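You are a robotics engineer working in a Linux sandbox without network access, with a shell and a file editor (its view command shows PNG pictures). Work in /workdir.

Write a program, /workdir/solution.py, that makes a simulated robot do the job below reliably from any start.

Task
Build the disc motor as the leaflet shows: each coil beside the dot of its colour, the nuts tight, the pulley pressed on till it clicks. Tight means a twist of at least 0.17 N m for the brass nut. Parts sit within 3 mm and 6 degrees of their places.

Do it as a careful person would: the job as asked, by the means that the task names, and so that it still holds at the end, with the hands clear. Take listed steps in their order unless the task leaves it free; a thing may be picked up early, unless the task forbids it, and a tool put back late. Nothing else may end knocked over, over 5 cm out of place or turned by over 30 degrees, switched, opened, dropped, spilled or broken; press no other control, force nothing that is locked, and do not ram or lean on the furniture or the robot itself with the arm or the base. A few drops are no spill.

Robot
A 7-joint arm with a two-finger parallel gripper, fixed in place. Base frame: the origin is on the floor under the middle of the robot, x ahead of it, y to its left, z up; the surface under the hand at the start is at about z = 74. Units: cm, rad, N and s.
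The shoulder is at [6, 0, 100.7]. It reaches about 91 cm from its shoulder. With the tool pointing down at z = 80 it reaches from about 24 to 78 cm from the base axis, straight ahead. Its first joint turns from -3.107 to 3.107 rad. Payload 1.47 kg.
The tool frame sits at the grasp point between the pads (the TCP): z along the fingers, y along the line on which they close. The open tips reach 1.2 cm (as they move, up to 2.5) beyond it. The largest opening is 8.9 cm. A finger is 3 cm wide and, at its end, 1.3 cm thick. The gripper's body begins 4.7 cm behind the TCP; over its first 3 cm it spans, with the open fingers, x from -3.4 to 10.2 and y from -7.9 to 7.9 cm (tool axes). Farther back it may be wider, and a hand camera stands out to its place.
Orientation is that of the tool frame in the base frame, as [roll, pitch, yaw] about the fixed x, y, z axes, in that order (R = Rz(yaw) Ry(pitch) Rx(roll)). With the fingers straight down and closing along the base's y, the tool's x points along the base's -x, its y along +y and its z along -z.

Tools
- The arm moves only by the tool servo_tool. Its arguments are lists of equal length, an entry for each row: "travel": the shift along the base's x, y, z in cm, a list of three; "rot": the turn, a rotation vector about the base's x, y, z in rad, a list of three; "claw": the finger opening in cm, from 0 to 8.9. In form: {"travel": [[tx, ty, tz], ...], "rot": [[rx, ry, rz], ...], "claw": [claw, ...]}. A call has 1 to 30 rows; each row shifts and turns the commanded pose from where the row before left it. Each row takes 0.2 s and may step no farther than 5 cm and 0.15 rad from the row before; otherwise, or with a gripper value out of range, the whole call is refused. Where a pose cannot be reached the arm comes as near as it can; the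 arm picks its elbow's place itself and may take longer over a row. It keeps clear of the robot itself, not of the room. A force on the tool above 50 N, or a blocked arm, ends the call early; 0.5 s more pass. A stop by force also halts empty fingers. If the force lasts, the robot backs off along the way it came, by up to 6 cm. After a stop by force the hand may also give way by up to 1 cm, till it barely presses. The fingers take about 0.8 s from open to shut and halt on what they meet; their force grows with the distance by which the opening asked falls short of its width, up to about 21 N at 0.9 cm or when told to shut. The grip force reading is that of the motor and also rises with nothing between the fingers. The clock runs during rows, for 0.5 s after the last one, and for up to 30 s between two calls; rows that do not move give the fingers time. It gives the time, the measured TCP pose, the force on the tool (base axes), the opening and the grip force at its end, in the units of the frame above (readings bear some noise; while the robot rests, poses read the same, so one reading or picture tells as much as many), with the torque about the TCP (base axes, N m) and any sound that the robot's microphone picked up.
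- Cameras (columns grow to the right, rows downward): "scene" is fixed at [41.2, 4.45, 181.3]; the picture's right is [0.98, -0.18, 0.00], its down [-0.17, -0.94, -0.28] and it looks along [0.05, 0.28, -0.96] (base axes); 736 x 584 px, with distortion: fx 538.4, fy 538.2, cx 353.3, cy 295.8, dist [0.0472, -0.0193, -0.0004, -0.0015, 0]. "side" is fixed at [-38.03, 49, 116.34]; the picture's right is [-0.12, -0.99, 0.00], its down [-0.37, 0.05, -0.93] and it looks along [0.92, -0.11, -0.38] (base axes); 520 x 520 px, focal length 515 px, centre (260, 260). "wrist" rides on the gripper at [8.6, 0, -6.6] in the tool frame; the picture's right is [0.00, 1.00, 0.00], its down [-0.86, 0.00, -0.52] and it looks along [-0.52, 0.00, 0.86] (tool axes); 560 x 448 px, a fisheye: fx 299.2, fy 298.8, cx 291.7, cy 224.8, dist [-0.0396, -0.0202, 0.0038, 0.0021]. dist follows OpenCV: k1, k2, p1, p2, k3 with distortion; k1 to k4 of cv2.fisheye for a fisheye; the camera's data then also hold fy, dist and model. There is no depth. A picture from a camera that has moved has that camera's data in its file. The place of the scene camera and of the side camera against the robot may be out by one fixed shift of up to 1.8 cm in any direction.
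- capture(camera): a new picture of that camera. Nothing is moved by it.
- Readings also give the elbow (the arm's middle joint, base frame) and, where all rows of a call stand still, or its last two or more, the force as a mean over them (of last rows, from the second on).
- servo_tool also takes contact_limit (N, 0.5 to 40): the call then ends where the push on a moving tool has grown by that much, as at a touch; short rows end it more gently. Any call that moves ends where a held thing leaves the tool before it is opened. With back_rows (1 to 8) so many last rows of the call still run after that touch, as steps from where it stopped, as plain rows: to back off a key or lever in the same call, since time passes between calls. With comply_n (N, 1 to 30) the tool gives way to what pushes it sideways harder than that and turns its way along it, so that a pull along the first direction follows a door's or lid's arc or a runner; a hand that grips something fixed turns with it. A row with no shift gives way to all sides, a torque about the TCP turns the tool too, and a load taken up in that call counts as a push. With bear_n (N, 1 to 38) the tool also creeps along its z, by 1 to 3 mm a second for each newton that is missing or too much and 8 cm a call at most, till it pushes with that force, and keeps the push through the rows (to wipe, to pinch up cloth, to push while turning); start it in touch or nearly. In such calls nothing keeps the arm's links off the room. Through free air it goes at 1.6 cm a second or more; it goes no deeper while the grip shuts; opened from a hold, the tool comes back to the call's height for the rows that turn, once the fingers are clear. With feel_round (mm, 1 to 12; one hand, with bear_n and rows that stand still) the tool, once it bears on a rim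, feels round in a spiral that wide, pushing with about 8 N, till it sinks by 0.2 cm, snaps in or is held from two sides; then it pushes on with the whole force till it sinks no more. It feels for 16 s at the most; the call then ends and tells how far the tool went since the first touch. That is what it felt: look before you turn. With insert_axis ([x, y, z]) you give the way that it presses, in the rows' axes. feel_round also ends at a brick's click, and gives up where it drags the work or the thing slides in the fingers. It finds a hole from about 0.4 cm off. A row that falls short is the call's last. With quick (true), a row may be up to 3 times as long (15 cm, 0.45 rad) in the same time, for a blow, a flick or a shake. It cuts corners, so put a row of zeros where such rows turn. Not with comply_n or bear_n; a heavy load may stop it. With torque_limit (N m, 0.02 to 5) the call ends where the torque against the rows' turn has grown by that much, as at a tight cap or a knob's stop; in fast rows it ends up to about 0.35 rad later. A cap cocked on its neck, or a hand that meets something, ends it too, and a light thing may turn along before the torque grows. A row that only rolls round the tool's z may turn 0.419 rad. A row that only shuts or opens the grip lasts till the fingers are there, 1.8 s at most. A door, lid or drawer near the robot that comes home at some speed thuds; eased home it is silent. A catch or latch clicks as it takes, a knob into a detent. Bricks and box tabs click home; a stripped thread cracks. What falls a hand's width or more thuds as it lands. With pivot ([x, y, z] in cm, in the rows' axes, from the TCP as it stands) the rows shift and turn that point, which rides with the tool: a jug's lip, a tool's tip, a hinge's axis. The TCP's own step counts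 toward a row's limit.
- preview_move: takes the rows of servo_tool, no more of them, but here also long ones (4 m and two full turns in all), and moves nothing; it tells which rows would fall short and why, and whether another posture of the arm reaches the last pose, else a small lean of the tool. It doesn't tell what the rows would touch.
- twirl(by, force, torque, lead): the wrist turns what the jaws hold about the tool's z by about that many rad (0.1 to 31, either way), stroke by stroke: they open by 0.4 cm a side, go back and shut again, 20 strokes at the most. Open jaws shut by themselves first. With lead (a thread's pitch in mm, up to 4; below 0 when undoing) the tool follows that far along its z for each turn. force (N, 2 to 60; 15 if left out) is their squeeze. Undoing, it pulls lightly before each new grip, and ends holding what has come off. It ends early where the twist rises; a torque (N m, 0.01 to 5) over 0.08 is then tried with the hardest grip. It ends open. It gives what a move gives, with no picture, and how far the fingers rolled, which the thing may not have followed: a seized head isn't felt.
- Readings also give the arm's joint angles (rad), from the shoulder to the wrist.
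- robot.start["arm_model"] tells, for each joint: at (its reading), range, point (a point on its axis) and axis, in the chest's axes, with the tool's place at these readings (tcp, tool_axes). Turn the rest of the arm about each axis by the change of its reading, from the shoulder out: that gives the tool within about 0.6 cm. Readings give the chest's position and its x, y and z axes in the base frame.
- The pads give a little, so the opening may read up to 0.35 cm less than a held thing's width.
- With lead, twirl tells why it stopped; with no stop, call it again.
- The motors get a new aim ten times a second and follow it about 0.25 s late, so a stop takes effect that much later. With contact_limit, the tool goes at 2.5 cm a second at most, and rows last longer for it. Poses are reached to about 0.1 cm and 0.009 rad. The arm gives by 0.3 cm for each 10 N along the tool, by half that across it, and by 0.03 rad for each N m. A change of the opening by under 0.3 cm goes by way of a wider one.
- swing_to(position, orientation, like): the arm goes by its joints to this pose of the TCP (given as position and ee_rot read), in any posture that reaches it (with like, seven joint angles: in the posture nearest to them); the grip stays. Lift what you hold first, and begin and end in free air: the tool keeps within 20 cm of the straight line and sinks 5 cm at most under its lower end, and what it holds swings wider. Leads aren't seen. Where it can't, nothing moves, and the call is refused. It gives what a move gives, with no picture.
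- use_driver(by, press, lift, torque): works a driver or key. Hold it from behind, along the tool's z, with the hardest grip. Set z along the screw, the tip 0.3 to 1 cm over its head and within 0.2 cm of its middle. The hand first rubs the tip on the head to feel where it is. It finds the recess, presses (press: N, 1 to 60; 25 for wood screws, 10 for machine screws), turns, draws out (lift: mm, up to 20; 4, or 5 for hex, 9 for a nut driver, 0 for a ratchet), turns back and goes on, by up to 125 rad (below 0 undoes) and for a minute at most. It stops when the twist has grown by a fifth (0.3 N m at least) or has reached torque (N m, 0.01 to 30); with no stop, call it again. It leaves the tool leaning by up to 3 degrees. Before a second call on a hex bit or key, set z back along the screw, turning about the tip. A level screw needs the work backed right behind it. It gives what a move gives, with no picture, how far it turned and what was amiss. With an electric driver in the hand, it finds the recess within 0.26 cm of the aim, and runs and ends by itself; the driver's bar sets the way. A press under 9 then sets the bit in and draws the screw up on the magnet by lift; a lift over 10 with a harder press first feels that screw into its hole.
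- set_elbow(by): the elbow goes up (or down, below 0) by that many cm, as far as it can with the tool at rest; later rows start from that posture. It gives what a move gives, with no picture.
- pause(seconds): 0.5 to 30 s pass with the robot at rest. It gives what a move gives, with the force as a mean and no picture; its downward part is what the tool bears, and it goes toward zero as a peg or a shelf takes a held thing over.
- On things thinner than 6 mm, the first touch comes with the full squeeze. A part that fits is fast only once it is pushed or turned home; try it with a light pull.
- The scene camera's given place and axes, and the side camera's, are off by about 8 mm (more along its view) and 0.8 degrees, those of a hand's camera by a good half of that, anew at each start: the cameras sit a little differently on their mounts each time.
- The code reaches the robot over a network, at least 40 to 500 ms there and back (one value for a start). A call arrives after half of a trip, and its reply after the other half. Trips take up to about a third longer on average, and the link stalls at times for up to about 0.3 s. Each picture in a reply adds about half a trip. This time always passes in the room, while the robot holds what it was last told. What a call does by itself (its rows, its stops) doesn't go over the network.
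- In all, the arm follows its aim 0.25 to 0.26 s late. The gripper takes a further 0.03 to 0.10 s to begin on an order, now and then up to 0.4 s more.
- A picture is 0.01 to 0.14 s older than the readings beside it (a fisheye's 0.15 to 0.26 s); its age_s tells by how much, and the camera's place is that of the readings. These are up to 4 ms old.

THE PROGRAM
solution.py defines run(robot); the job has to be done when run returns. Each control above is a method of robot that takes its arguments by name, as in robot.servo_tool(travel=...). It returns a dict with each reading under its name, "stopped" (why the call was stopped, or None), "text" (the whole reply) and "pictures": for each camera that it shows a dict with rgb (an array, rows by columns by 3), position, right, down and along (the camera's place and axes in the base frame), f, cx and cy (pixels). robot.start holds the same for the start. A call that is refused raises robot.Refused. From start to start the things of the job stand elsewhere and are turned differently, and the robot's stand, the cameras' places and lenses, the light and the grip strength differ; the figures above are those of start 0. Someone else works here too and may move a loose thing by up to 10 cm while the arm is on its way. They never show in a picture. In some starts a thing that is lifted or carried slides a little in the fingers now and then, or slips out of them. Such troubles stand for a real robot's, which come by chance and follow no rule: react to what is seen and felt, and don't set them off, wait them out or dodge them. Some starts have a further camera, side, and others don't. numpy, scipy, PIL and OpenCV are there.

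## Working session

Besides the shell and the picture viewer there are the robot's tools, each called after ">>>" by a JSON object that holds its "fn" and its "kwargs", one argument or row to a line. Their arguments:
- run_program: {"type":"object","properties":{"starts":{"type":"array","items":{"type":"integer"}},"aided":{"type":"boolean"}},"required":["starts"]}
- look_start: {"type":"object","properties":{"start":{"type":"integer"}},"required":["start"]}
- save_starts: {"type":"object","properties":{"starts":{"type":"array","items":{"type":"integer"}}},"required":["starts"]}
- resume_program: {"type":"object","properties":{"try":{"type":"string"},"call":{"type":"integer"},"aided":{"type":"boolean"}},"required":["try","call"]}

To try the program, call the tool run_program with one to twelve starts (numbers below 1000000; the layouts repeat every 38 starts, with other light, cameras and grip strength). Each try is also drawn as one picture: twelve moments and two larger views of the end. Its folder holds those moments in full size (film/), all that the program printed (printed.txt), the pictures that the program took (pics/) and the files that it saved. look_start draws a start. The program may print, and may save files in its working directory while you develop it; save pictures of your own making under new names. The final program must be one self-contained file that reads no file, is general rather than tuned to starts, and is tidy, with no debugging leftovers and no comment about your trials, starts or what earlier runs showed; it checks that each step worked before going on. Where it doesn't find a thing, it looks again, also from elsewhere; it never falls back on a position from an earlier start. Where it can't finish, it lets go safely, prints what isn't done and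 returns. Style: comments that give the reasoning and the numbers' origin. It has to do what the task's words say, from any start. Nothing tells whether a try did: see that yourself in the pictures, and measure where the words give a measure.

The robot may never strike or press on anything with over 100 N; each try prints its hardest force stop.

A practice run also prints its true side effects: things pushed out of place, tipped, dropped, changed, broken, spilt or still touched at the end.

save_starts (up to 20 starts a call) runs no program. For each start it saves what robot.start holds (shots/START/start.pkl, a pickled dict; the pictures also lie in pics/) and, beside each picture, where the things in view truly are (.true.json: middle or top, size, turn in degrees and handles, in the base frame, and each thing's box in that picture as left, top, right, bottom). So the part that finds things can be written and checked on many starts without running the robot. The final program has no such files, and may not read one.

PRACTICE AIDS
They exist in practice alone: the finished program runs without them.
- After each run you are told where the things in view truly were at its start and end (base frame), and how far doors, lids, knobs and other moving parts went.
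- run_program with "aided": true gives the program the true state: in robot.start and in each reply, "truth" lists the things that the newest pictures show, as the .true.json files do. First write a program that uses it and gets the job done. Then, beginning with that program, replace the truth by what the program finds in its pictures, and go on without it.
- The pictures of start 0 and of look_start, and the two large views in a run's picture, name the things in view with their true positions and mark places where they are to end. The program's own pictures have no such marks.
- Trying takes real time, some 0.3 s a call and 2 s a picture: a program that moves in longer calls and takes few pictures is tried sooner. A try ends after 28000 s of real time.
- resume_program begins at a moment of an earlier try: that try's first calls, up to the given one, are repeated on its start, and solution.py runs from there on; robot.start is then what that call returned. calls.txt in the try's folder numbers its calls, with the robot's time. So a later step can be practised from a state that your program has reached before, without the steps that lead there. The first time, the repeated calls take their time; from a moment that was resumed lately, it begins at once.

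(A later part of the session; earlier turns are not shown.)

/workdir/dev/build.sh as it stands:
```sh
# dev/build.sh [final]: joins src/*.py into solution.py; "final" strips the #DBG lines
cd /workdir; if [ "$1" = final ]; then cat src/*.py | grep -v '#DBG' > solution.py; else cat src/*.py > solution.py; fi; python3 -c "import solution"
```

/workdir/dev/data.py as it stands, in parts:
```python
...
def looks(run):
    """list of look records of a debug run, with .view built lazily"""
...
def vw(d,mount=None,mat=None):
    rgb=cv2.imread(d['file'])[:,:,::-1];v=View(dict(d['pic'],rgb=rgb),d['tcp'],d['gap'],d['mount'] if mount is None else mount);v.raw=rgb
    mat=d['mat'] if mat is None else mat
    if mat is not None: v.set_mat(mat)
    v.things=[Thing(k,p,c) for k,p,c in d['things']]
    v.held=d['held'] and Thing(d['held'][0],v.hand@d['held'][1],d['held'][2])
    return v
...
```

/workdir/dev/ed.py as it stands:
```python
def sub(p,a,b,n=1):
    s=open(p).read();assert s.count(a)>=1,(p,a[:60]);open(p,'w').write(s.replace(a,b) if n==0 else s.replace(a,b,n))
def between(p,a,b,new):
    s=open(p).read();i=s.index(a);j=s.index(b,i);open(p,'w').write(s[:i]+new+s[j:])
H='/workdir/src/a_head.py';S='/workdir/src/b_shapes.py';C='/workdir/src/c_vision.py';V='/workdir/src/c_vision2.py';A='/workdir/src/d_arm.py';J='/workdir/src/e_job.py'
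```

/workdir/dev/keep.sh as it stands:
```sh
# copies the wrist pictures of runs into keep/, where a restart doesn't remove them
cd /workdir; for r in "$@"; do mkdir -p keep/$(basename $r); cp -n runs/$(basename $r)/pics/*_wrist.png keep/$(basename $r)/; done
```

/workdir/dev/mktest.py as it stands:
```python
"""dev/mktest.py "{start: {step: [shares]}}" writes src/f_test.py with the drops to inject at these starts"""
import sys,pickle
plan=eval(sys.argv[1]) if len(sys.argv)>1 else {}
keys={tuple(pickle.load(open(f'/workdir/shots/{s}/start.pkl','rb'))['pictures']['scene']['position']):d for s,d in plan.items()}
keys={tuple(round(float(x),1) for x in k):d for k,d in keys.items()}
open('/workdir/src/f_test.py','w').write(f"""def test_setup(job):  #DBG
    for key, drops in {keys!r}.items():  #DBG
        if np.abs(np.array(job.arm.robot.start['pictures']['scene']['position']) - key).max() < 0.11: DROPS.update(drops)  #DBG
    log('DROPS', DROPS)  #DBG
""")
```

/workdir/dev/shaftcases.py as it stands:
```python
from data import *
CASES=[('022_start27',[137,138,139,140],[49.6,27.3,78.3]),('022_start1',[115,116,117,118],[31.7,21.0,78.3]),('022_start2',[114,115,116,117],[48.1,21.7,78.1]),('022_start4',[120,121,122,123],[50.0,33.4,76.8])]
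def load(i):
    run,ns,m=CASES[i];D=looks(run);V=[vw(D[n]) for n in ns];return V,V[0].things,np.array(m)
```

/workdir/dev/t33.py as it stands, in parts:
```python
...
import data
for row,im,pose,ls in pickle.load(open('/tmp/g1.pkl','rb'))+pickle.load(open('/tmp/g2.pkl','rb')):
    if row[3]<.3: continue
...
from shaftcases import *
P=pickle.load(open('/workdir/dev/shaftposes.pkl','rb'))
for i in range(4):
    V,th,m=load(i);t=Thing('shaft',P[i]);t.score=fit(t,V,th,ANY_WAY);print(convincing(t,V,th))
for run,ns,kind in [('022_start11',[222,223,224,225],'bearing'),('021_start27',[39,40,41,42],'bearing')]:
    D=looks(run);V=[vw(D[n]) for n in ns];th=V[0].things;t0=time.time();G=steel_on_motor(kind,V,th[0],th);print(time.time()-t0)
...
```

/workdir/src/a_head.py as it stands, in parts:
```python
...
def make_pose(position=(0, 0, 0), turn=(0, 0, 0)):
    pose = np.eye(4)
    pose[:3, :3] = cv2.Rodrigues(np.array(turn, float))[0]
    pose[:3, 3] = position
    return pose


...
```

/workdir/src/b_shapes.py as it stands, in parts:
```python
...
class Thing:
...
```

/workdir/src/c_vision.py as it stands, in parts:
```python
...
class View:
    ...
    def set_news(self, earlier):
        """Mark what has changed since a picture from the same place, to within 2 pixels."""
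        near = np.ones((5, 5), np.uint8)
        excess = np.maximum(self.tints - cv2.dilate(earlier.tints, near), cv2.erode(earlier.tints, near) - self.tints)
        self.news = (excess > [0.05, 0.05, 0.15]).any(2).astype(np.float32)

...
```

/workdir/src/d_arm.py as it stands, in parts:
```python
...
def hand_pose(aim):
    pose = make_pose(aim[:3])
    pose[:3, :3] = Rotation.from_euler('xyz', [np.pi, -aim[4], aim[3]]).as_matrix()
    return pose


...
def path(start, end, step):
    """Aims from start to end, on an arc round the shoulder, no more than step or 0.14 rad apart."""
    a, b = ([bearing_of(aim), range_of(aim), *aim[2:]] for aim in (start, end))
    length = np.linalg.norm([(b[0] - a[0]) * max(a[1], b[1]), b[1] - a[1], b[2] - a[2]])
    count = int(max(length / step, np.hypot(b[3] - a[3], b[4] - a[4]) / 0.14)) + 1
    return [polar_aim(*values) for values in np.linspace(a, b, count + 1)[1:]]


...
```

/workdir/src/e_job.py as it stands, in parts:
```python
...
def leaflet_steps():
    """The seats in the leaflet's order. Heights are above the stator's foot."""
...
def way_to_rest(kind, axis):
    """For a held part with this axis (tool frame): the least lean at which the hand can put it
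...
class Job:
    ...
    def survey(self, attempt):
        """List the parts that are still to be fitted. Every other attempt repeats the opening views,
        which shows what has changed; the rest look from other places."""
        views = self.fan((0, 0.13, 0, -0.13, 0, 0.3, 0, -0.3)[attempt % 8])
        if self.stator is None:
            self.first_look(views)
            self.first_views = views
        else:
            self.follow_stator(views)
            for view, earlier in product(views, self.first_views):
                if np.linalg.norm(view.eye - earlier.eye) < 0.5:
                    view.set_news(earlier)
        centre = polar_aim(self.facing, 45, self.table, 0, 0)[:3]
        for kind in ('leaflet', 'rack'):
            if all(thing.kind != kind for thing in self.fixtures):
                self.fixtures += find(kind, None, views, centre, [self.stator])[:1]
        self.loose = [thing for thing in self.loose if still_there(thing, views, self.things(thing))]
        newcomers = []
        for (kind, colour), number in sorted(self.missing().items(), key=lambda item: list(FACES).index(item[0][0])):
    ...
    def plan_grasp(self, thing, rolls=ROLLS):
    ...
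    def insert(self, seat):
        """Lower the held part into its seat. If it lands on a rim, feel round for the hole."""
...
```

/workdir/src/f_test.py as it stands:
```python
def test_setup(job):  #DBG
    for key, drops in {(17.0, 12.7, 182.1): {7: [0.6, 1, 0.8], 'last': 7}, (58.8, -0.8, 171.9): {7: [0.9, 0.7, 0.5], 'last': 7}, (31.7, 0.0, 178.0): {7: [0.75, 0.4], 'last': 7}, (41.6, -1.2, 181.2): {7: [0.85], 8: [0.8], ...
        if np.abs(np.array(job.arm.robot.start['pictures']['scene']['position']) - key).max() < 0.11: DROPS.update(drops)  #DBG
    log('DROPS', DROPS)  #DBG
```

```bash
cd /workdir/dev; cat > /tmp/e1.py <<'EOF'
import sys; sys.path.insert(0,'/workdir/dev')
from ed import *
sub(C,'''        """Mark what has changed since a picture from the same place, to within 2 pixels."""''','''        """Mark what differs from the tints of an earlier picture from this place, give or take 2 pixels."""''')
sub(C,'cv2.dilate(earlier.tints, near), cv2.erode(earlier.tints, near)','cv2.dilate(earlier, near), cv2.erode(earlier, near)')
sub(J,'self.first_views = views','self.first_views = [(view.eye, view.tints) for view in views]')
sub(J,'''            for view, earlier in product(views, self.first_views):
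                if np.linalg.norm(view.eye - earlier.eye) < 0.5:''','''            for view, (eye, earlier) in product(views, self.first_views):
                if np.linalg.norm(view.eye - eye) < 0.5:''')
EOF
python3 /tmp/e1.py; cat > t34.py <<'EOF'
from shaftcases import *
P=pickle.load(open('/workdir/dev/shaftposes.pkl','rb'))
def mk(th):
    job=Job.__new__(Job);job.stator=th[0];job.searched=[];job.fumbled=[];job.seats=leaflet_steps();n=[t.kind in('rack','leaflet') for t in th].index(True)
    [setattr(s,'done',True) for s in job.seats[:n-1]];job.fixtures=[t for t in th if t.kind in('rack','leaflet')];job.loose=[t for t in th[n:] if t.kind not in ('rack','leaflet')];return job
for i in range(4):
    V,th,m=load(i);t=Thing('shaft',P[i]);job=mk(th);job.loose.append(t);t0=time.time();p=job.plan_grasp(t)
    print(time.time()-t0,p and way_to_rest('shaft',t.pose[:3,2]@hand_pose(p.aim)[:3,:3]))
th=vw(looks('022_start11')[222]).things;job=mk(th);t=Thing('bearing',make_pose([45.455,32.398,81.44]));job.loose.append(t);job.plan_grasp(t)
for row,im,pose,ls in pickle.load(open('/tmp/g2.pkl','rb')):
    if row[:2]==('022_start5',1):
        th=vw(looks(row[0])[ls[0]]).things;job=mk(th);t=Thing('bearing',pose);job.loose.append(t);job.plan_grasp(t)
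EOF
python3 t34.py
```

```text
plan shaft [7.22, 0.14, array([48.33, 25.68, 81.17,  0.92,  0.65]), 1.2, 2.6]
4.5591185092926025 (0, -0.5429636957705348)
plan shaft [4.98, 0.16, array([29.46, 18.98, 80.07,  0.73,  0.  ]), 1.2, 2.6]
1.5563898086547852 (1.5707963267948966, -0.033488189384276446)
plan shaft [-2.71, -0.07, array([47.14, 19.19, 81.  ,  1.21, -0.4 ]), 1.2, 1.9]
3.4339263439178467 (1.5707963267948966, -0.27610153384797)
plan shaft [4.12, 0.19, array([51.3 , 30.  , 78.71,  1.95,  0.  ]), 1.2, 2.6]
3.6634488105773926 (1.5707963267948966, -0.12101526858130551)
plan bearing [2.87, 0.81, array([45.46, 32.4 , 84.57,  1.74,  0.  ]), 2.8, 4.2]
plan bearing [6.16, 0.67, array([62.7 , 15.84, 76.67, -0.29,  0.  ]), 1.2, 2.6]
```

```bash
cd /workdir; python3 dev/mktest.py "{27:{7:[0.6,0.9],'last':8},1:{7:[0.9,0.8],'last':8},2:{7:[0.75],'last':8},11:{13:[0.85]}}" && bash dev/build.sh && python3 -c "import solution" && tail -4 solution.py | cut -c1-400
```

```text
def test_setup(job):  #DBG
    for key, drops in {(58.8, -0.8, 171.9): {7: [0.6, 0.9], 'last': 8}, (31.7, 0.0, 178.0): {7: [0.9, 0.8], 'last': 8}, (41.6, -1.2, 181.2): {7: [0.75], 'last': 8}, (45.5, 2.0, 178.9): {13: [0.85]}}.items():  #DBG
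        if np.abs(np.array(job.arm.robot.start['pictures']['scene']['position']) - key).max() < 0.11: DROPS.update(drops)  #DBG
    log('DROPS', DROPS)  #DBG
```

>>> {"fn": "run_program", "kwargs": {
  "starts": [27,1,2,11,32,35,36,37]
}}

```text
start 27: the program ran to its end; ended at 697 s after 407 calls; force stops 0; side effects: none; picture: runs/023_start27/film.png
truly, at the start (base frame, cm): stator plate middle [51.4, 26.9, 78.5], turned -59.0 degrees; red pole coil middle [29.9, 27.0, 75.2], turned 146.0 degrees; yellow pole coil middle [26.5, 33.8, 75.2], turned -81.0 degrees; blue pole coil middle [20.2, 39.0, 75.2], turned -22.0 degrees; red pole coil middle [40.6, 37.3, 75.2], turned -53.0 degrees; yellow pole coil middle [32.7, 38.8, 75.2], turned -16.0 degrees; blue pole coil middle [27.8, 44.0, 75.2], turned 165.0 degrees; ball bearing middle [63.9, 35.3, 74.6], turned -120.0 degrees; ball bearing middle [44.3, 46.2, 74.6], turned 44.0 degrees; motor shaft middle [50.4, 48.6, 78.2], turned -45.0 degrees; rotor disc middle [61.1, 4.9, 75.0], turned -47.0 degrees; spacer sleeve middle [56.5, 42.6, 76.6], turned -180.0 degrees; spacer sleeve middle [49.0, 57.7, 76.6], turned 45.0 degrees; spacer sleeve middle [21.0, 46.6, 76.6], turned -19.0 degrees; bearing plate middle [74.5, 14.0, 74.6], turned -37.0 degrees; brass nut middle [68.6, -3.0, 75.0], turned 58.0 degrees
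truly, at the end (base frame, cm): stator plate middle [51.4, 26.9, 78.5], turned -59.0 degrees; red pole coil middle [49.2, 30.7, 77.0], turned 74.0 degrees; yellow pole coil middle [55.9, 26.9, 77.0], turned -111.0 degrees; blue pole coil middle [49.4, 23.0, 77.0], turned -116.0 degrees; red pole coil middle [53.7, 23.2, 77.0], turned -40.0 degrees; yellow pole coil middle [47.1, 26.8, 77.0], turned -91.0 degrees; blue pole coil middle [53.6, 30.7, 77.0], turned 100.0 degrees; ball bearing middle [51.5, 26.9, 76.4], turned -121.0 degrees; ball bearing middle [44.3, 46.2, 74.6], turned 44.0 degrees; motor shaft middle [51.5, 26.9, 80.0], turned -76.0 degrees; rotor disc middle [51.5, 26.9, 79.6], turned -21.0 degrees; spacer sleeve middle [56.5, 42.6, 76.6], turned -180.0 degrees; spacer sleeve middle [49.0, 57.7, 76.6], turned 45.0 degrees; spacer sleeve middle [21.0, 46.6, 76.6], turned -19.0 degrees; bearing plate middle [74.5, 14.0, 74.6], turned -37.0 degrees; brass nut middle [68.6, -3.0, 75.0], turned 58.0 degrees
coil: the fingers missed the coil
shaft: TEST DROP
shaft: TEST DROP
Not done: sleeve, sleeve, sleeve, bearing plate, upper bearing, nut, nut, nut, pulley

start 1: the program ran to its end; ended at 552 s after 347 calls; force stops 0; side effects: none; picture: runs/023_start1/film.png
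truly, at the start (base frame, cm): stator plate middle [35.4, 23.6, 78.5], turned 122.0 degrees; red pole coil middle [21.9, 33.9, 75.2], turned -73.0 degrees; yellow pole coil middle [14.2, 43.5, 75.2], turned -40.0 degrees; blue pole coil middle [18.9, 48.2, 75.2], turned -18.0 degrees; red pole coil middle [29.2, 40.4, 75.2], turned 87.0 degrees; yellow pole coil middle [26.1, 52.6, 75.2], turned 99.0 degrees; blue pole coil middle [11.1, 57.3, 75.2], turned -173.0 degrees; ball bearing middle [33.1, 54.5, 74.6], turned 67.0 degrees; ball bearing middle [44.4, 43.5, 74.6], turned 34.0 degrees; motor shaft middle [39.8, 52.2, 78.2], turned -45.0 degrees; rotor disc middle [49.1, 9.8, 75.0], turned -46.0 degrees; spacer sleeve middle [21.1, 60.2, 76.6], turned -123.0 degrees; spacer sleeve middle [19.6, 54.8, 76.6], turned 123.0 degrees; spacer sleeve middle [34.6, 49.1, 76.6], turned 5.0 degrees; bearing plate middle [71.1, 12.1, 74.6], turned -131.0 degrees; brass nut middle [57.7, 2.6, 75.0], turned -120.0 degrees
truly, at the end (base frame, cm): stator plate middle [35.4, 23.6, 78.5], turned 122.0 degrees; red pole coil middle [33.2, 27.3, 77.0], turned -49.0 degrees; yellow pole coil middle [31.1, 23.4, 77.0], turned -84.0 degrees; blue pole coil middle [33.3, 19.7, 77.0], turned -118.0 degrees; red pole coil middle [37.8, 19.8, 77.0], turned -1.0 degrees; yellow pole coil middle [39.8, 23.7, 77.0], turned 150.0 degrees; blue pole coil middle [37.6, 27.4, 77.0], turned -104.0 degrees; ball bearing middle [33.1, 54.5, 74.6], turned 67.0 degrees; ball bearing middle [35.4, 23.6, 76.4], turned 24.0 degrees; motor shaft middle [35.4, 23.6, 80.0], turned -59.0 degrees; rotor disc middle [35.4, 23.5, 79.6], turned -29.0 degrees; spacer sleeve middle [21.1, 60.2, 76.6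], turned -123.0 degrees; spacer sleeve middle [19.6, 54.8, 76.6], turned 123.0 degrees; spacer sleeve middle [34.6, 49.1, 76.6], turned 5.0 degrees; bearing plate middle [71.1, 12.1, 74.6], turned -131.0 degrees; brass nut middle [57.7, 2.6, 75.0], turned -120.0 degrees
shaft: TEST DROP
rotor: the rotor is not where it was
Not done: sleeve, sleeve, sleeve, bearing plate, upper bearing, nut, nut, nut, pulley

start 2: the program ran to its end; ended at 3096 s after 1346 calls; force stops 0; side effects: none; picture: runs/023_start2/film.png
truly, at the start (base frame, cm): stator plate middle [49.8, 22.3, 78.5], turned -43.0 degrees; red pole coil middle [24.5, 27.0, 75.2], turned -123.0 degrees; yellow pole coil middle [30.1, 23.9, 75.2], turned -101.0 degrees; blue pole coil middle [29.4, 44.4, 75.2], turned -84.0 degrees; red pole coil middle [39.7, 37.1, 75.2], turned -12.0 degrees; yellow pole coil middle [29.2, 35.3, 75.2], turned 18.0 degrees; blue pole coil middle [18.1, 38.0, 75.2], turned 163.0 degrees; ball bearing middle [59.5, 41.0, 74.6], turned -60.0 degrees; ball bearing middle [34.2, 17.4, 74.6], turned -95.0 degrees; motor shaft middle [46.8, 45.1, 78.2], turned -45.0 degrees; rotor disc middle [57.7, 3.0, 75.0], turned -49.0 degrees; spacer sleeve middle [24.3, 59.3, 76.6], turned -39.0 degrees; spacer sleeve middle [45.9, 40.4, 76.6], turned -130.0 degrees; spacer sleeve middle [27.8, 62.3, 76.6], turned -168.0 degrees; bearing plate middle [76.7, 11.8, 74.6], turned -56.0 degrees; brass nut middle [66.0, -7.0, 75.0], turned 45.0 degrees
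truly, at the end (base frame, cm): stator plate middle [49.8, 22.3, 78.5], turned -43.0 degrees; red pole coil middle [46.7, 25.3, 77.0], turned 171.0 degrees; yellow pole coil middle [54.1, 23.6, 77.0], turned -162.0 degrees; blue pole coil middle [50.9, 26.6, 77.0], turned -159.0 degrees; red pole coil middle [53.0, 19.3, 77.0], turned -107.0 degrees; yellow pole coil middle [45.6, 21.1, 77.0], turned 76.0 degrees; blue pole coil middle [48.8, 18.0, 77.0], turned 79.0 degrees; ball bearing middle [59.5, 41.0, 74.6], turned -60.0 degrees; ball bearing middle [49.8, 22.3, 76.4], turned -98.0 degrees; motor shaft middle [45.0, 23.3, 78.3], turned -44.0 degrees; rotor disc middle [57.7, 3.0, 75.0], turned -49.0 degrees; spacer sleeve middle [24.3, 59.3, 76.6], turned -39.0 degrees; spacer sleeve middle [45.9, 40.4, 76.6], turned -130.0 degrees; spacer sleeve middle [27.8, 62.3, 76.6], turned -168.0 degrees; bearing plate middle [76.7, 11.8, 74.6], turned -56.0 degrees; brass nut middle [66.0, -7.0, 75.0], turned 45.0 degrees
coil: the coil slipped out of the fingers
shaft: TEST DROP
shaft: the fingers met something on the way down to the shaft
shaft: the fingers met something on the way down to the shaft
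shaft: the fingers met something on the way down to the shaft
shaft: the fingers met something on the way down to the shaft
shaft: the fingers met something on the way down to the shaft
shaft: the fingers met something on the way down to the shaft
shaft: the fingers met something on the way down to the shaft
shaft: the fingers met something on the way down to the shaft
Not done: shaft, rotor, sleeve, sleeve, sleeve, bearing plate, upper bearing, nut, nut, nut, pulley

start 11: the program ran to its end; ended at 1177 s after 672 calls; force stops 0; side effects: none; picture: runs/023_start11/film.png
truly, at the start (base frame, cm): stator plate middle [46.0, 28.7, 78.5], turned -48.0 degrees; red pole coil middle [28.7, 35.5, 75.2], turned 63.0 degrees; yellow pole coil middle [21.6, 43.8, 75.2], turned -177.0 degrees; blue pole coil middle [22.3, 63.1, 75.2], turned -76.0 degrees; red pole coil middle [43.2, 48.9, 75.2], turned 8.0 degrees; yellow pole coil middle [31.4, 42.3, 75.2], turned -153.0 degrees; blue pole coil middle [29.9, 50.5, 75.2], turned -84.0 degrees; ball bearing middle [58.8, 42.1, 74.6], turned -158.0 degrees; ball bearing middle [37.1, 55.5, 74.6], turned -20.0 degrees; motor shaft middle [46.8, 52.2, 78.2], turned -45.0 degrees; rotor disc middle [57.7, 14.3, 75.0], turned -123.0 degrees; spacer sleeve middle [51.1, 65.8, 76.6], turned -13.0 degrees; spacer sleeve middle [17.1, 40.8, 76.6], turned -144.0 degrees; spacer sleeve middle [61.3, 36.2, 76.6], turned -130.0 degrees; bearing plate middle [75.9, 22.0, 74.6], turned -39.0 degrees; brass nut middle [63.9, -2.2, 75.0], turned 109.0 degrees
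truly, at the end (base frame, cm): stator plate middle [45.9, 28.6, 78.5], turned -48.0 degrees; red pole coil middle [48.9, 25.3, 77.0], turned 105.0 degrees; yellow pole coil middle [41.6, 27.7, 77.0], turned -150.0 degrees; blue pole coil middle [44.5, 24.4, 77.0], turned -171.0 degrees; red pole coil middle [43.0, 31.8, 77.0], turned -46.0 degrees; yellow pole coil middle [50.2, 29.5, 77.0], turned -169.0 degrees; blue pole coil middle [47.3, 32.8, 77.0], turned -162.0 degrees; ball bearing middle [45.9, 28.5, 76.4], turned -163.0 degrees; ball bearing middle [45.9, 28.6, 82.0], turned -52.0 degrees; motor shaft middle [45.9, 28.6, 80.0], turned -62.0 degrees; rotor disc middle [45.9, 28.5, 79.6], turned -100.0 degrees; spacer sleeve middle [47.6, 20.7, 78.4], turned -128.0 degrees; spacer sleeve middle [38.3, 31.0, 78.4], turned 134.0 degrees; spacer sleeve middle [51.9, 33.9, 78.4], turned -128.0 degrees; bearing plate middle [47.4, 30.0, 81.6], turned -48.0 degrees; brass nut middle [51.8, 33.9, 82.7], turned -83.0 degrees
rotor: the rotor slipped out of the fingers
upper bearing: TEST DROP
The motor is built.

start 32: the program ran to its end; ended at 3078 s after 1651 calls; force stops 0; side effects: none; picture: runs/023_start32/film.png
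truly, at the start (base frame, cm): stator plate middle [32.7, 24.3, 78.5], turned -37.0 degrees; red pole coil middle [17.6, 33.1, 75.2], turned -117.0 degrees; yellow pole coil middle [13.4, 39.0, 75.2], turned -48.0 degrees; blue pole coil middle [1.0, 48.0, 75.2], turned 74.0 degrees; red pole coil middle [28.2, 40.0, 75.2], turned -154.0 degrees; yellow pole coil middle [26.1, 46.6, 75.2], turned -57.0 degrees; blue pole coil middle [8.0, 46.5, 75.2], turned -20.0 degrees; ball bearing middle [53.1, 24.7, 74.6], turned 119.0 degrees; ball bearing middle [44.7, 32.6, 74.6], turned -84.0 degrees; motor shaft middle [36.2, 48.6, 78.2], turned -45.0 degrees; rotor disc middle [43.3, 9.7, 75.0], turned -46.0 degrees; spacer sleeve middle [31.3, 49.2, 76.6], turned -36.0 degrees; spacer sleeve middle [45.3, 43.1, 76.6], turned -135.0 degrees; spacer sleeve middle [36.9, 39.5, 76.6], turned -53.0 degrees; bearing plate middle [67.8, 10.6, 74.6], turned -36.0 degrees; brass nut middle [53.7, -1.9, 75.0], turned -157.0 degrees
truly, at the end (base frame, cm): stator plate middle [32.7, 24.3, 78.5], turned -37.0 degrees; red pole coil middle [29.1, 26.9, 77.0], turned 164.0 degrees; yellow pole coil middle [28.7, 22.6, 77.0], turned -15.0 degrees; blue pole coil middle [32.2, 20.0, 77.0], turned -27.0 degrees; red pole coil middle [36.1, 21.7, 77.0], turned -113.0 degrees; yellow pole coil middle [36.7, 26.1, 77.0], turned -70.0 degrees; blue pole coil middle [33.2, 28.7, 77.0], turned -119.0 degrees; ball bearing middle [32.6, 24.4, 82.0], turned 140.0 degrees; ball bearing middle [32.6, 24.3, 76.4], turned -101.0 degrees; motor shaft middle [32.6, 24.4, 80.0], turned -59.0 degrees; rotor disc middle [32.6, 24.4, 79.6], turned -18.0 degrees; spacer sleeve middle [35.8,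 17.0, 78.4], turned -161.0 degrees; spacer sleeve middle [24.8, 25.3, 78.4], turned -146.0 degrees; spacer sleeve middle [37.5, 30.8, 78.4], turned -61.0 degrees; bearing plate middle [33.9, 26.0, 81.6], turned -37.0 degrees; brass nut middle [37.5, 30.8, 82.7], turned -137.0 degrees
lower bearing: the bearing slipped out of the fingers
coil: the coil slipped out of the fingers
sleeve: the sleeve does not show in its place
sleeve: the sleeve slipped out of the fingers
sleeve: the sleeve does not show in its place
bearing plate: the plate slipped out of the fingers
bearing plate: the fingers met something on the way down to the plate
bearing plate: the fingers met something on the way down to the plate
bearing plate: the fingers met something on the way down to the plate
bearing plate: the fingers met something on the way down to the plate
bearing plate: the fingers met something on the way down to the plate
nut: the nut slipped out of the fingers
nut: the nut slipped out of the fingers
The motor is built.

start 35: the program ran to its end; ended at 932 s after 510 calls; force stops 0; side effects: none; picture: runs/023_start35/film.png
truly, at the start (base frame, cm): stator plate middle [51.4, 28.7, 78.5], turned -145.0 degrees; red pole coil middle [30.3, 23.4, 75.2], turned 141.0 degrees; yellow pole coil middle [26.1, 27.9, 75.2], turned -73.0 degrees; blue pole coil middle [10.4, 45.0, 75.2], turned 164.0 degrees; red pole coil middle [33.1, 30.6, 75.2], turned -33.0 degrees; yellow pole coil middle [28.9, 38.4, 75.2], turned -51.0 degrees; blue pole coil middle [26.7, 46.4, 75.2], turned -46.0 degrees; ball bearing middle [36.5, 42.4, 74.6], turned 179.0 degrees; ball bearing middle [39.4, 66.4, 74.6], turned 154.0 degrees; motor shaft middle [46.8, 45.1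, 78.2], turned -45.0 degrees; rotor disc middle [54.7, 4.9, 75.0], turned -59.0 degrees; spacer sleeve middle [22.1, 37.1, 76.6], turned -176.0 degrees; spacer sleeve middle [21.7, 31.4, 76.6], turned -148.0 degrees; spacer sleeve middle [34.7, 53.8, 76.6], turned 151.0 degrees; bearing plate middle [74.2, 15.2, 74.6], turned -41.0 degrees; brass nut middle [68.2, -3.4, 75.0], turned -71.0 degrees
truly, at the end (base frame, cm): stator plate middle [51.4, 28.7, 78.5], turned -145.0 degrees; red pole coil middle [55.0, 31.2, 77.0], turned -145.0 degrees; yellow pole coil middle [51.0, 33.1, 77.0], turned 13.0 degrees; blue pole coil middle [47.5, 30.5, 77.0], turned 139.0 degrees; red pole coil middle [47.9, 26.2, 77.0], turned -75.0 degrees; yellow pole coil middle [51.8, 24.4, 77.0], turned 13.0 degrees; blue pole coil middle [55.4, 26.9, 77.0], turned -49.0 degrees; ball bearing middle [51.5, 28.7, 76.4], turned 149.0 degrees; ball bearing middle [51.5, 28.7, 82.0], turned 123.0 degrees; motor shaft middle [51.4, 28.7, 80.0], turned -61.0 degrees; rotor disc middle [51.4, 28.7, 79.6], turned -33.0 degrees; spacer sleeve middle [43.5, 28.0, 78.4], turned 108.0 degrees; spacer sleeve middle [55.9, 22.1, 78.4], turned 95.0 degrees; spacer sleeve middle [54.8, 35.9, 78.4], turned 157.0 degrees; bearing plate middle [52.3, 30.6, 81.6], turned -25.0 degrees; brass nut middle [56.0, 22.1, 82.7], turned 88.0 degrees
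The motor is built.

start 36: the program ran to its end; ended at 1095 s after 581 calls; force stops 0; side effects: none; picture: runs/023_start36/film.png
truly, at the start (base frame, cm): stator plate middle [47.9, 27.4, 78.5], turned 125.0 degrees; red pole coil middle [30.1, 30.8, 75.2], turned 172.0 degrees; yellow pole coil middle [25.9, 37.2, 75.2], turned 169.0 degrees; blue pole coil middle [19.8, 40.2, 75.2], turned 167.0 degrees; red pole coil middle [38.7, 40.2, 75.2], turned 43.0 degrees; yellow pole coil middle [31.7, 42.0, 75.2], turned -45.0 degrees; blue pole coil middle [21.5, 56.4, 75.2], turned 68.0 degrees; ball bearing middle [43.6, 48.9, 74.6], turned -56.0 degrees; ball bearing middle [66.7, 23.7, 74.6], turned 82.0 degrees; motor shaft middle [50.4, 48.6, 78.2], turned -45.0 degrees; rotor disc middle [62.0, 7.9, 75.0], turned -51.0 degrees; spacer sleeve middle [53.7, 45.7, 76.6], turned -109.0 degrees; spacer sleeve middle [54.7, 40.4, 76.6], turned 16.0 degrees; spacer sleeve middle [65.9, 40.0, 76.6], turned -108.0 degrees; bearing plate middle [77.4, 15.9, 74.6], turned -40.0 degrees; brass nut middle [68.7, 1.0, 75.0], turned 140.0 degrees
truly, at the end (base frame, cm): stator plate middle [47.9, 27.4, 78.5], turned 125.0 degrees; red pole coil middle [50.4, 23.8, 77.0], turned 96.0 degrees; yellow pole coil middle [52.3, 27.7, 77.0], turned -163.0 degrees; blue pole coil middle [46.0, 23.4, 77.0], turned 75.0 degrees; red pole coil middle [45.4, 31.0, 77.0], turned -90.0 degrees; yellow pole coil middle [43.6, 27.0, 77.0], turned -68.0 degrees; blue pole coil middle [49.8, 31.4, 77.0], turned 146.0 degrees; ball bearing middle [43.6, 48.9, 74.6], turned -56.0 degrees; ball bearing middle [48.0, 27.3, 76.4], turned 94.0 degrees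; motor shaft middle [54.0, 59.4, 74.8], turned 134.0 degrees; rotor disc middle [62.0, 7.9, 75.0], turned -51.0 degrees; spacer sleeve middle [53.7, 45.7, 76.6], turned -109.0 degrees; spacer sleeve middle [54.7, 40.4, 76.6], turned 16.0 degrees; spacer sleeve middle [65.9, 40.0, 76.6], turned -108.0 degrees; bearing plate middle [77.4, 15.9, 74.6], turned -40.0 degrees; brass nut middle [68.7, 1.0, 75.0], turned 140.0 degrees
shaft: the shaft slipped out of the fingers
shaft: the shaft is out of reach
shaft: the shaft is out of reach
shaft: the shaft is out of reach
shaft: the shaft is out of reach
shaft: the shaft is out of reach
shaft: the shaft is out of reach
shaft: the shaft is out of reach
Not done: shaft, rotor, sleeve, sleeve, sleeve, bearing plate, upper bearing, nut, nut, nut, pulley

start 37: the program ran to its end; ended at 1068 s after 618 calls; force stops 0; side effects: none; picture: runs/023_start37/film.png
truly, at the start (base frame, cm): stator plate middle [49.4, 31.2, 78.5], turned -55.0 degrees; red pole coil middle [30.7, 36.2, 75.2], turned 41.0 degrees; yellow pole coil middle [21.3, 41.0, 75.2], turned -44.0 degrees; blue pole coil middle [19.0, 49.5, 75.2], turned 40.0 degrees; red pole coil middle [36.6, 40.8, 75.2], turned 41.0 degrees; yellow pole coil middle [30.2, 46.4, 75.2], turned -167.0 degrees; blue pole coil middle [27.3, 51.3, 75.2], turned 140.0 degrees; ball bearing middle [34.7, 70.9, 74.6], turned -160.0 degrees; ball bearing middle [27.5, 69.1, 74.6], turned 103.0 degrees; motor shaft middle [46.8, 52.2, 78.2], turned -45.0 degrees; rotor disc middle [57.2, 11.9, 75.0], turned -59.0 degrees; spacer sleeve middle [52.1, 48.4, 76.6], turned 145.0 degrees; spacer sleeve middle [14.1, 54.5, 76.6], turned 0.0 degrees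; spacer sleeve middle [53.9, 56.0, 76.6], turned -96.0 degrees; bearing plate middle [72.2, 20.0, 74.6], turned 138.0 degrees; brass nut middle [68.8, 0.8, 75.0], turned 20.0 degrees
truly, at the end (base frame, cm): stator plate middle [49.4, 31.2, 78.5], turned -55.0 degrees; red pole coil middle [46.9, 34.8, 77.0], turned -35.0 degrees; yellow pole coil middle [45.0, 30.9, 77.0], turned -23.0 degrees; blue pole coil middle [47.5, 27.3, 77.0], turned -71.0 degrees; red pole coil middle [52.0, 27.6, 77.0], turned -34.0 degrees; yellow pole coil middle [53.7, 31.6, 77.0], turned 139.0 degrees; blue pole coil middle [51.2, 35.2, 77.0], turned 52.0 degrees; ball bearing middle [49.4, 31.2, 76.4], turned 169.0 degrees; ball bearing middle [49.5, 31.3, 82.0], turned 65.0 degrees; motor shaft middle [49.4, 31.2, 80.0], turned -62.0 degrees; rotor disc middle [49.4, 31.2, 79.6], turned -39.0 degrees; spacer sleeve middle [56.0, 35.8, 78.4], turned 134.0 degrees; spacer sleeve middle [50.1, 23.3, 78.4], turned -157.0 degrees; spacer sleeve middle [42.2, 34.6, 78.4], turned -7.0 degrees; bearing plate middle [49.6, 29.3, 81.6], turned -175.0 degrees; brass nut middle [55.9, 35.9, 82.7], turned -168.0 degrees
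coil: the coil is not where it was
The motor is built.
```

```bash
cd /workdir; bash dev/keep.sh runs/023_*; grep -v '^    \|^look\|^travel' runs/023_start36/log.txt | tail -60 | cut -c1-260
```

```text
   nut  [76.2  -3.7  74.04] 0.58 
   nut  [89.55  6.47 74.04] 0.48 
   bearing  [43.61 48.88 74.04] 0.47 
   sleeve  [54.7  40.36 74.04] 0.69 
   sleeve  [65.87 39.95 74.04] 0.67 
   sleeve  [53.73 45.73 74.04] 0.61 
HUNT shaft None [(0.22, 0.183, array([53.2, 59.7, 74.9])), (0.01, 0.001, array([22.8, 11.7, 74.9]))]
recentre [(0.23, array([-0.2,  0.2, -0.5]))]
locate shaft [53.04 59.87 74.44]  [(0.34, 84, 0.63, 93), (0.34, 84, 0.63, 93), (0.16, -24, 0.36, 97), (0.16, -20, 0.35, 96)] [53.95 59.44 74.85] [ 0.95 -0.3  -0.07]
EXAMINED shaft 0.34  [53.95 59.44 74.85] lean 93.93
convincing? 1.87 0.78403926 85.03
SEAT shaft None
plan shaft None
PICK shaft None [50.1  60.67 75.13]
TROUBLE the shaft is out of reach at 855.7
find shaft None [0.19] [0.15]
   leaflet  [66.47 49.49 74.04] 0.55 
   rack  [45.29 53.74 74.04] 0.71 
   plate  [76.11 14.33 74.04] 0.38 
   rotor  [61.93  7.89 74.04] 0.61 
   pulley  [26.5  48.09 74.04] 0.66 
   nut  [68.68  1.   74.04] 0.62 
   nut  [76.2  -3.7  74.04] 0.58 
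   nut  [89.55  6.47 74.04] 0.48 
   bearing  [43.61 48.88 74.04] 0.47 
   sleeve  [54.7  40.36 74.04] 0.69 
   sleeve  [65.87 39.95 74.04] 0.67 
   sleeve  [53.73 45.73 74.04] 0.61 
HUNT shaft None [(0.22, 0.187, array([53.2, 59.7, 74.9]))]
recentre [(0.23, array([-0.2,  0.2, -0.5]))]
locate shaft [53.04 59.87 74.44]  [(0.32, 76, 0.61, 93), (0.17, -18, 0.35, 95), (0.32, 76, 0.61, 93), (0.16, -20, 0.35, 96)] [53.95 59.43 74.87] [ 0.95 -0.3  -0.07]
EXAMINED shaft 0.32  [53.95 59.43 74.87] lean 93.95
convincing? 1.8 0.7630388 76.39
SEAT shaft None
plan shaft None
PICK shaft None [50.1  60.66 75.15]
TROUBLE the shaft is out of reach at 966.1
find shaft None [] [0.15, 0.17]
   leaflet  [66.47 49.49 74.04] 0.55 
   rack  [45.29 53.74 74.04] 0.71 
   plate  [76.11 14.33 74.04] 0.38 
   rotor  [61.93  7.89 74.04] 0.61 
   pulley  [26.5  48.09 74.04] 0.66 
   nut  [68.68  1.   74.04] 0.62 
   nut  [76.2  -3.7  74.04] 0.58 
   nut  [89.55  6.47 74.04] 0.48 
   bearing  [43.61 48.88 74.04] 0.47 
   sleeve  [54.7  40.36 74.04] 0.69 
   sleeve  [65.87 39.95 74.04] 0.67 
   sleeve  [53.73 45.73 74.04] 0.61 
HUNT shaft None [(0.21, 0.182, array([53.2, 59.7, 74.9]))]
recentre [(0.23, array([-0.2,  0.2, -0.5]))]
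locate shaft [53.04 59.87 74.44]  [(0.34, 83, 0.62, 93), (0.34, 83, 0.62, 93), (0.17, -18, 0.35, 95), (0.16, -20, 0.35, 96)] [53.94 59.44 74.88] [ 0.95 -0.3  -0.07]
EXAMINED shaft 0.34  [53.94 59.44 74.88] lean 93.9
convincing? 1.87 0.77477956 83.97
SEAT shaft None
plan shaft None
PICK shaft None [50.09 60.67 75.15]
TROUBLE the shaft is out of reach at 1067.7
real 1504.87
```

```bash
cd /workdir; grep -n 'TROUBLE\|SEAT\|EXAMINED\|^plan \|SET DOWN\|VERIFY' runs/023_start32/log.txt | sed -n '30,140p' | cut -c1-200
```

```text
519:SEAT shaft None
520:plan shaft [3.66, 1.95, array([36.25, 48.69, 82.7 ,  1.01,  0.  ]), 1.2, 2.6]
551:VERIFY shaft 0.47 [ 0.   -0.04  0.  ]
552:SEAT rotor None
553:plan rotor [3.66, 2.58, array([43.31,  9.68, 77.49,  0.25,  0.  ]), 2.8, 4.2]
583:VERIFY rotor 0.63 [ 0.02 -0.04  0.  ]
584:SEAT sleeve None
585:plan sleeve [3.66, 3.17, array([36.96, 39.53, 79.71,  0.91,  0.  ]), 1.6, 3.0]
616:VERIFY sleeve 0.55 [0.04 0.04 0.  ]
617:SEAT sleeve None
618:plan sleeve [3.58, 1.59, array([45.36, 43.13, 79.71,  0.08,  0.  ]), 1.6, 3.0]
649:VERIFY sleeve 0.66 [0.06 0.02 0.  ]
650:SEAT sleeve None
651:plan sleeve [3.66, 2.08, array([31.28, 49.25, 79.71,  1.1 ,  0.  ]), 1.6, 3.0]
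683:VERIFY sleeve 0.21 [0.31 0.4  0.  ]
684:TROUBLE the sleeve does not show in its place at 704.4
749:EXAMINED sleeve 0.63  [37.19 13.26 74.77] lean 89.89
751:SEAT sleeve None
752:plan sleeve [6.53, 0.75, array([37.97, 11.42, 76.63, -1.17,  0.  ]), 1.6, 3.0]
768:SET DOWN sleeve [48.24 12.3  74.01] (1.5707963267948966, 0.0001441931998664714)
804:EXAMINED sleeve 0.63  [48.18 12.34 74.78] lean 89.57
806:plan sleeve [7.99, 0.72, array([49.2 , 12.64, 77.04,  0.28, -0.4 ]), 1.6, 3.0]
822:SET DOWN sleeve [55.83  4.17 74.01] (0, 1.1664830625481102)
838:plan sleeve [3.66, 2.69, array([55.8 ,  4.18, 79.71,  0.08,  0.  ]), 1.6, 3.0]
859:TROUBLE the sleeve slipped out of the fingers at 931.0
930:EXAMINED sleeve 0.6  [49.72  9.22 74.79] lean 89.95
932:SEAT sleeve None
933:plan sleeve [7.86, 0.75, array([50.94,  8.47, 77.07, -0.55, -0.55]), 1.6, 3.0]
948:SET DOWN sleeve [49.09  8.89 74.01] (0, 1.02527761756415)
964:plan sleeve [3.66, 5.0, array([49.19,  8.83, 79.71,  0.2 ,  0.  ]), 1.6, 3.0]
998:VERIFY sleeve 0.14 [-0.34 -0.53  0.  ]
999:TROUBLE the sleeve does not show in its place at 1107.3
1064:EXAMINED sleeve 0.61  [39.48  8.73 74.78] lean 89.92
1066:SEAT sleeve None
1067:plan sleeve [6.55, 0.72, array([40.32,  6.92, 76.64, -1.14,  0.  ]), 1.6, 3.0]
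1082:SET DOWN sleeve [47.85  3.5  74.01] (1.5707963267948966, 0.0002731997305445155)
1117:EXAMINED sleeve 0.63  [47.82  3.35 74.74] lean 89.71
1119:plan sleeve [7.95, 0.73, array([48.9 ,  3.44, 77.04,  0.08, -0.4 ]), 1.6, 3.0]
1137:SET DOWN sleeve [57.95  2.26 74.01] (0, 1.166237256808273)
1153:plan sleeve [3.66, 2.45, array([58.  ,  2.29, 79.71,  0.04,  0.  ]), 1.6, 3.0]
1187:VERIFY sleeve 0.53 [ 0.   -0.06  0.  ]
1188:SEAT bearing plate None
1189:plan plate [3.66, 5.0, array([66.73,  9.01, 77.  ,  0.15,  0.  ]), 4.0, 5.4]
1207:TROUBLE the plate slipped out of the fingers at 1362.4
1277:EXAMINED plate 0.28  [42.76 24.33 76.68] lean 19.63
1279:SEAT bearing plate None
1280:plan plate [5.32, 0.27, array([44.22, 24.08, 78.72, -0.17, -0.2 ]), 4.0, 5.4]
1289:TROUBLE the fingers met something on the way down to the plate at 1477.6
1359:EXAMINED plate 0.3  [42.96 24.55 76.23] lean 15.52
1361:SEAT bearing plate None
1362:plan plate [5.27, 0.24, array([43.43, 24.56, 78.48,  0.03, -0.2 ]), 4.0, 5.4]
1371:TROUBLE the fingers met something on the way down to the plate at 1595.8
1441:EXAMINED plate 0.28  [43.34 24.52 76.19] lean 15.19
1443:SEAT bearing plate None
1444:plan plate [5.29, 0.31, array([43.27, 24.52, 78.71,  0.01, -0.4 ]), 4.0, 5.4]
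1453:TROUBLE the fingers met something on the way down to the plate at 1713.4
1523:EXAMINED plate 0.34  [43.92 24.7  76.27] lean 17.76
1525:SEAT bearing plate None
1526:plan plate [5.34, 0.28, array([45.39, 24.61, 78.32, -0.06, -0.2 ]), 4.0, 5.4]
1535:TROUBLE the fingers met something on the way down to the plate at 1832.4
1605:EXAMINED plate 0.35  [44.26 24.73 76.28] lean 17.03
1607:SEAT bearing plate None
1608:plan plate [5.26, 0.29, array([44.21, 24.73, 78.8 , -0.07, -0.4 ]), 4.0, 5.4]
1617:TROUBLE the fingers met something on the way down to the plate at 1949.0
1687:EXAMINED plate 0.36  [44.42 24.73 76.28] lean 17.31
1689:SEAT bearing plate None
1690:plan plate [5.27, 0.31, array([46.08, 24.62, 78.29, -0.06, -0.2 ]), 4.0, 5.4]
1704:SET DOWN plate [64.76 12.12 74.01] (0, 0.2212980234354438)
1715:plan plate [3.66, 5.0, array([64.75, 12.14, 77.  ,  0.2 ,  0.  ]), 4.0, 5.4]
1744:VERIFY bearing plate 0.41 [0.04 0.11 0.  ]
1745:SEAT upper bearing None
1746:plan bearing [3.66, 5.0, array([53.11, 24.71, 77.14,  0.48,  0.  ]), 2.8, 4.2]
1784:VERIFY upper bearing 0.64 [-0.05  0.04  0.  ]
1785:SEAT nut None
1786:plan nut [3.66, 2.45, array([53.7 , -1.86, 77.4 , -0.04,  0.  ]), 2.5, 3.9]
1803:TROUBLE the nut slipped out of the fingers at 2174.9
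1871:EXAMINED nut 0.6  [50.06 14.35 75.01] lean 179.89
1873:SEAT nut None
1874:plan nut [7.01, 0.73, array([50.88, 14.62, 76.88,  0.31, -0.2 ]), 2.5, 3.9]
1889:SET DOWN nut [53.83  4.   74.01] (1.5707963267948966, 1.1197108757467689)
1932:EXAMINED nut 0.35  [53.71  3.92 75.22] lean 90.29
1934:plan nut [8.19, 0.73, array([55.09,  4.04, 77.03,  0.09, -0.4 ]), 2.5, 3.9]
1949:SET DOWN nut [55.83  4.17 74.01] (0, 0.9278200451448297)
1992:EXAMINED nut 0.71  [55.76  4.17 75.  ] lean 0.0
1994:plan nut [3.66, 5.0, array([55.76,  4.17, 77.4 ,  0.08,  0.  ]), 2.5, 3.9]
2052:VERIFY nut 0.54 [-0.01 -0.05  0.  ]
2053:SEAT nut None
2054:plan nut [3.66, 4.57, array([56.99, -8.39, 77.4 , -0.16,  0.  ]), 2.5, 3.9]
2116:VERIFY nut 0.48 [-0.04 -0.01  0.  ]
2117:SEAT nut None
2118:plan nut [3.66, 5.0, array([63.91, -9.45, 77.4 , -0.16,  0.  ]), 2.5, 3.9]
2136:TROUBLE the nut slipped out of the fingers at 2678.8
2202:EXAMINED nut 0.61  [60.61 -1.83 75.02] lean 179.89
2204:SEAT nut None
2205:plan nut [7.01, 0.73, array([61.48, -1.86, 76.88, -0.03, -0.2 ]), 2.5, 3.9]
2220:SET DOWN nut [61.96 -2.05 74.01] (1.5707963267948966, 1.1175480317537536)
2263:EXAMINED nut 0.34  [61.79 -2.   75.22] lean 90.04
2265:plan nut [8.19, 0.74, array([63.18, -2.03, 77.03, -0.03, -0.4 ]), 2.5, 3.9]
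2280:SET DOWN nut [63.96 -2.12 74.01] (0, 0.919998196629658)
2323:EXAMINED nut 0.72  [63.72 -2.11 75.  ] lean 0.0
2325:plan nut [3.66, 5.0, array([63.72, -2.11, 77.4 , -0.04,  0.  ]), 2.5, 3.9]
2383:VERIFY nut 0.58 [-0.05 -0.07  0.  ]
2384:SEAT pulley None
2385:plan pulley [3.66, 5.0, array([13.73, 50.03, 76.75,  1.42,  0.  ]), 3.4, 4.8]
2423:VERIFY pulley 0.56 [-0.03  0.04  0.  ]
```

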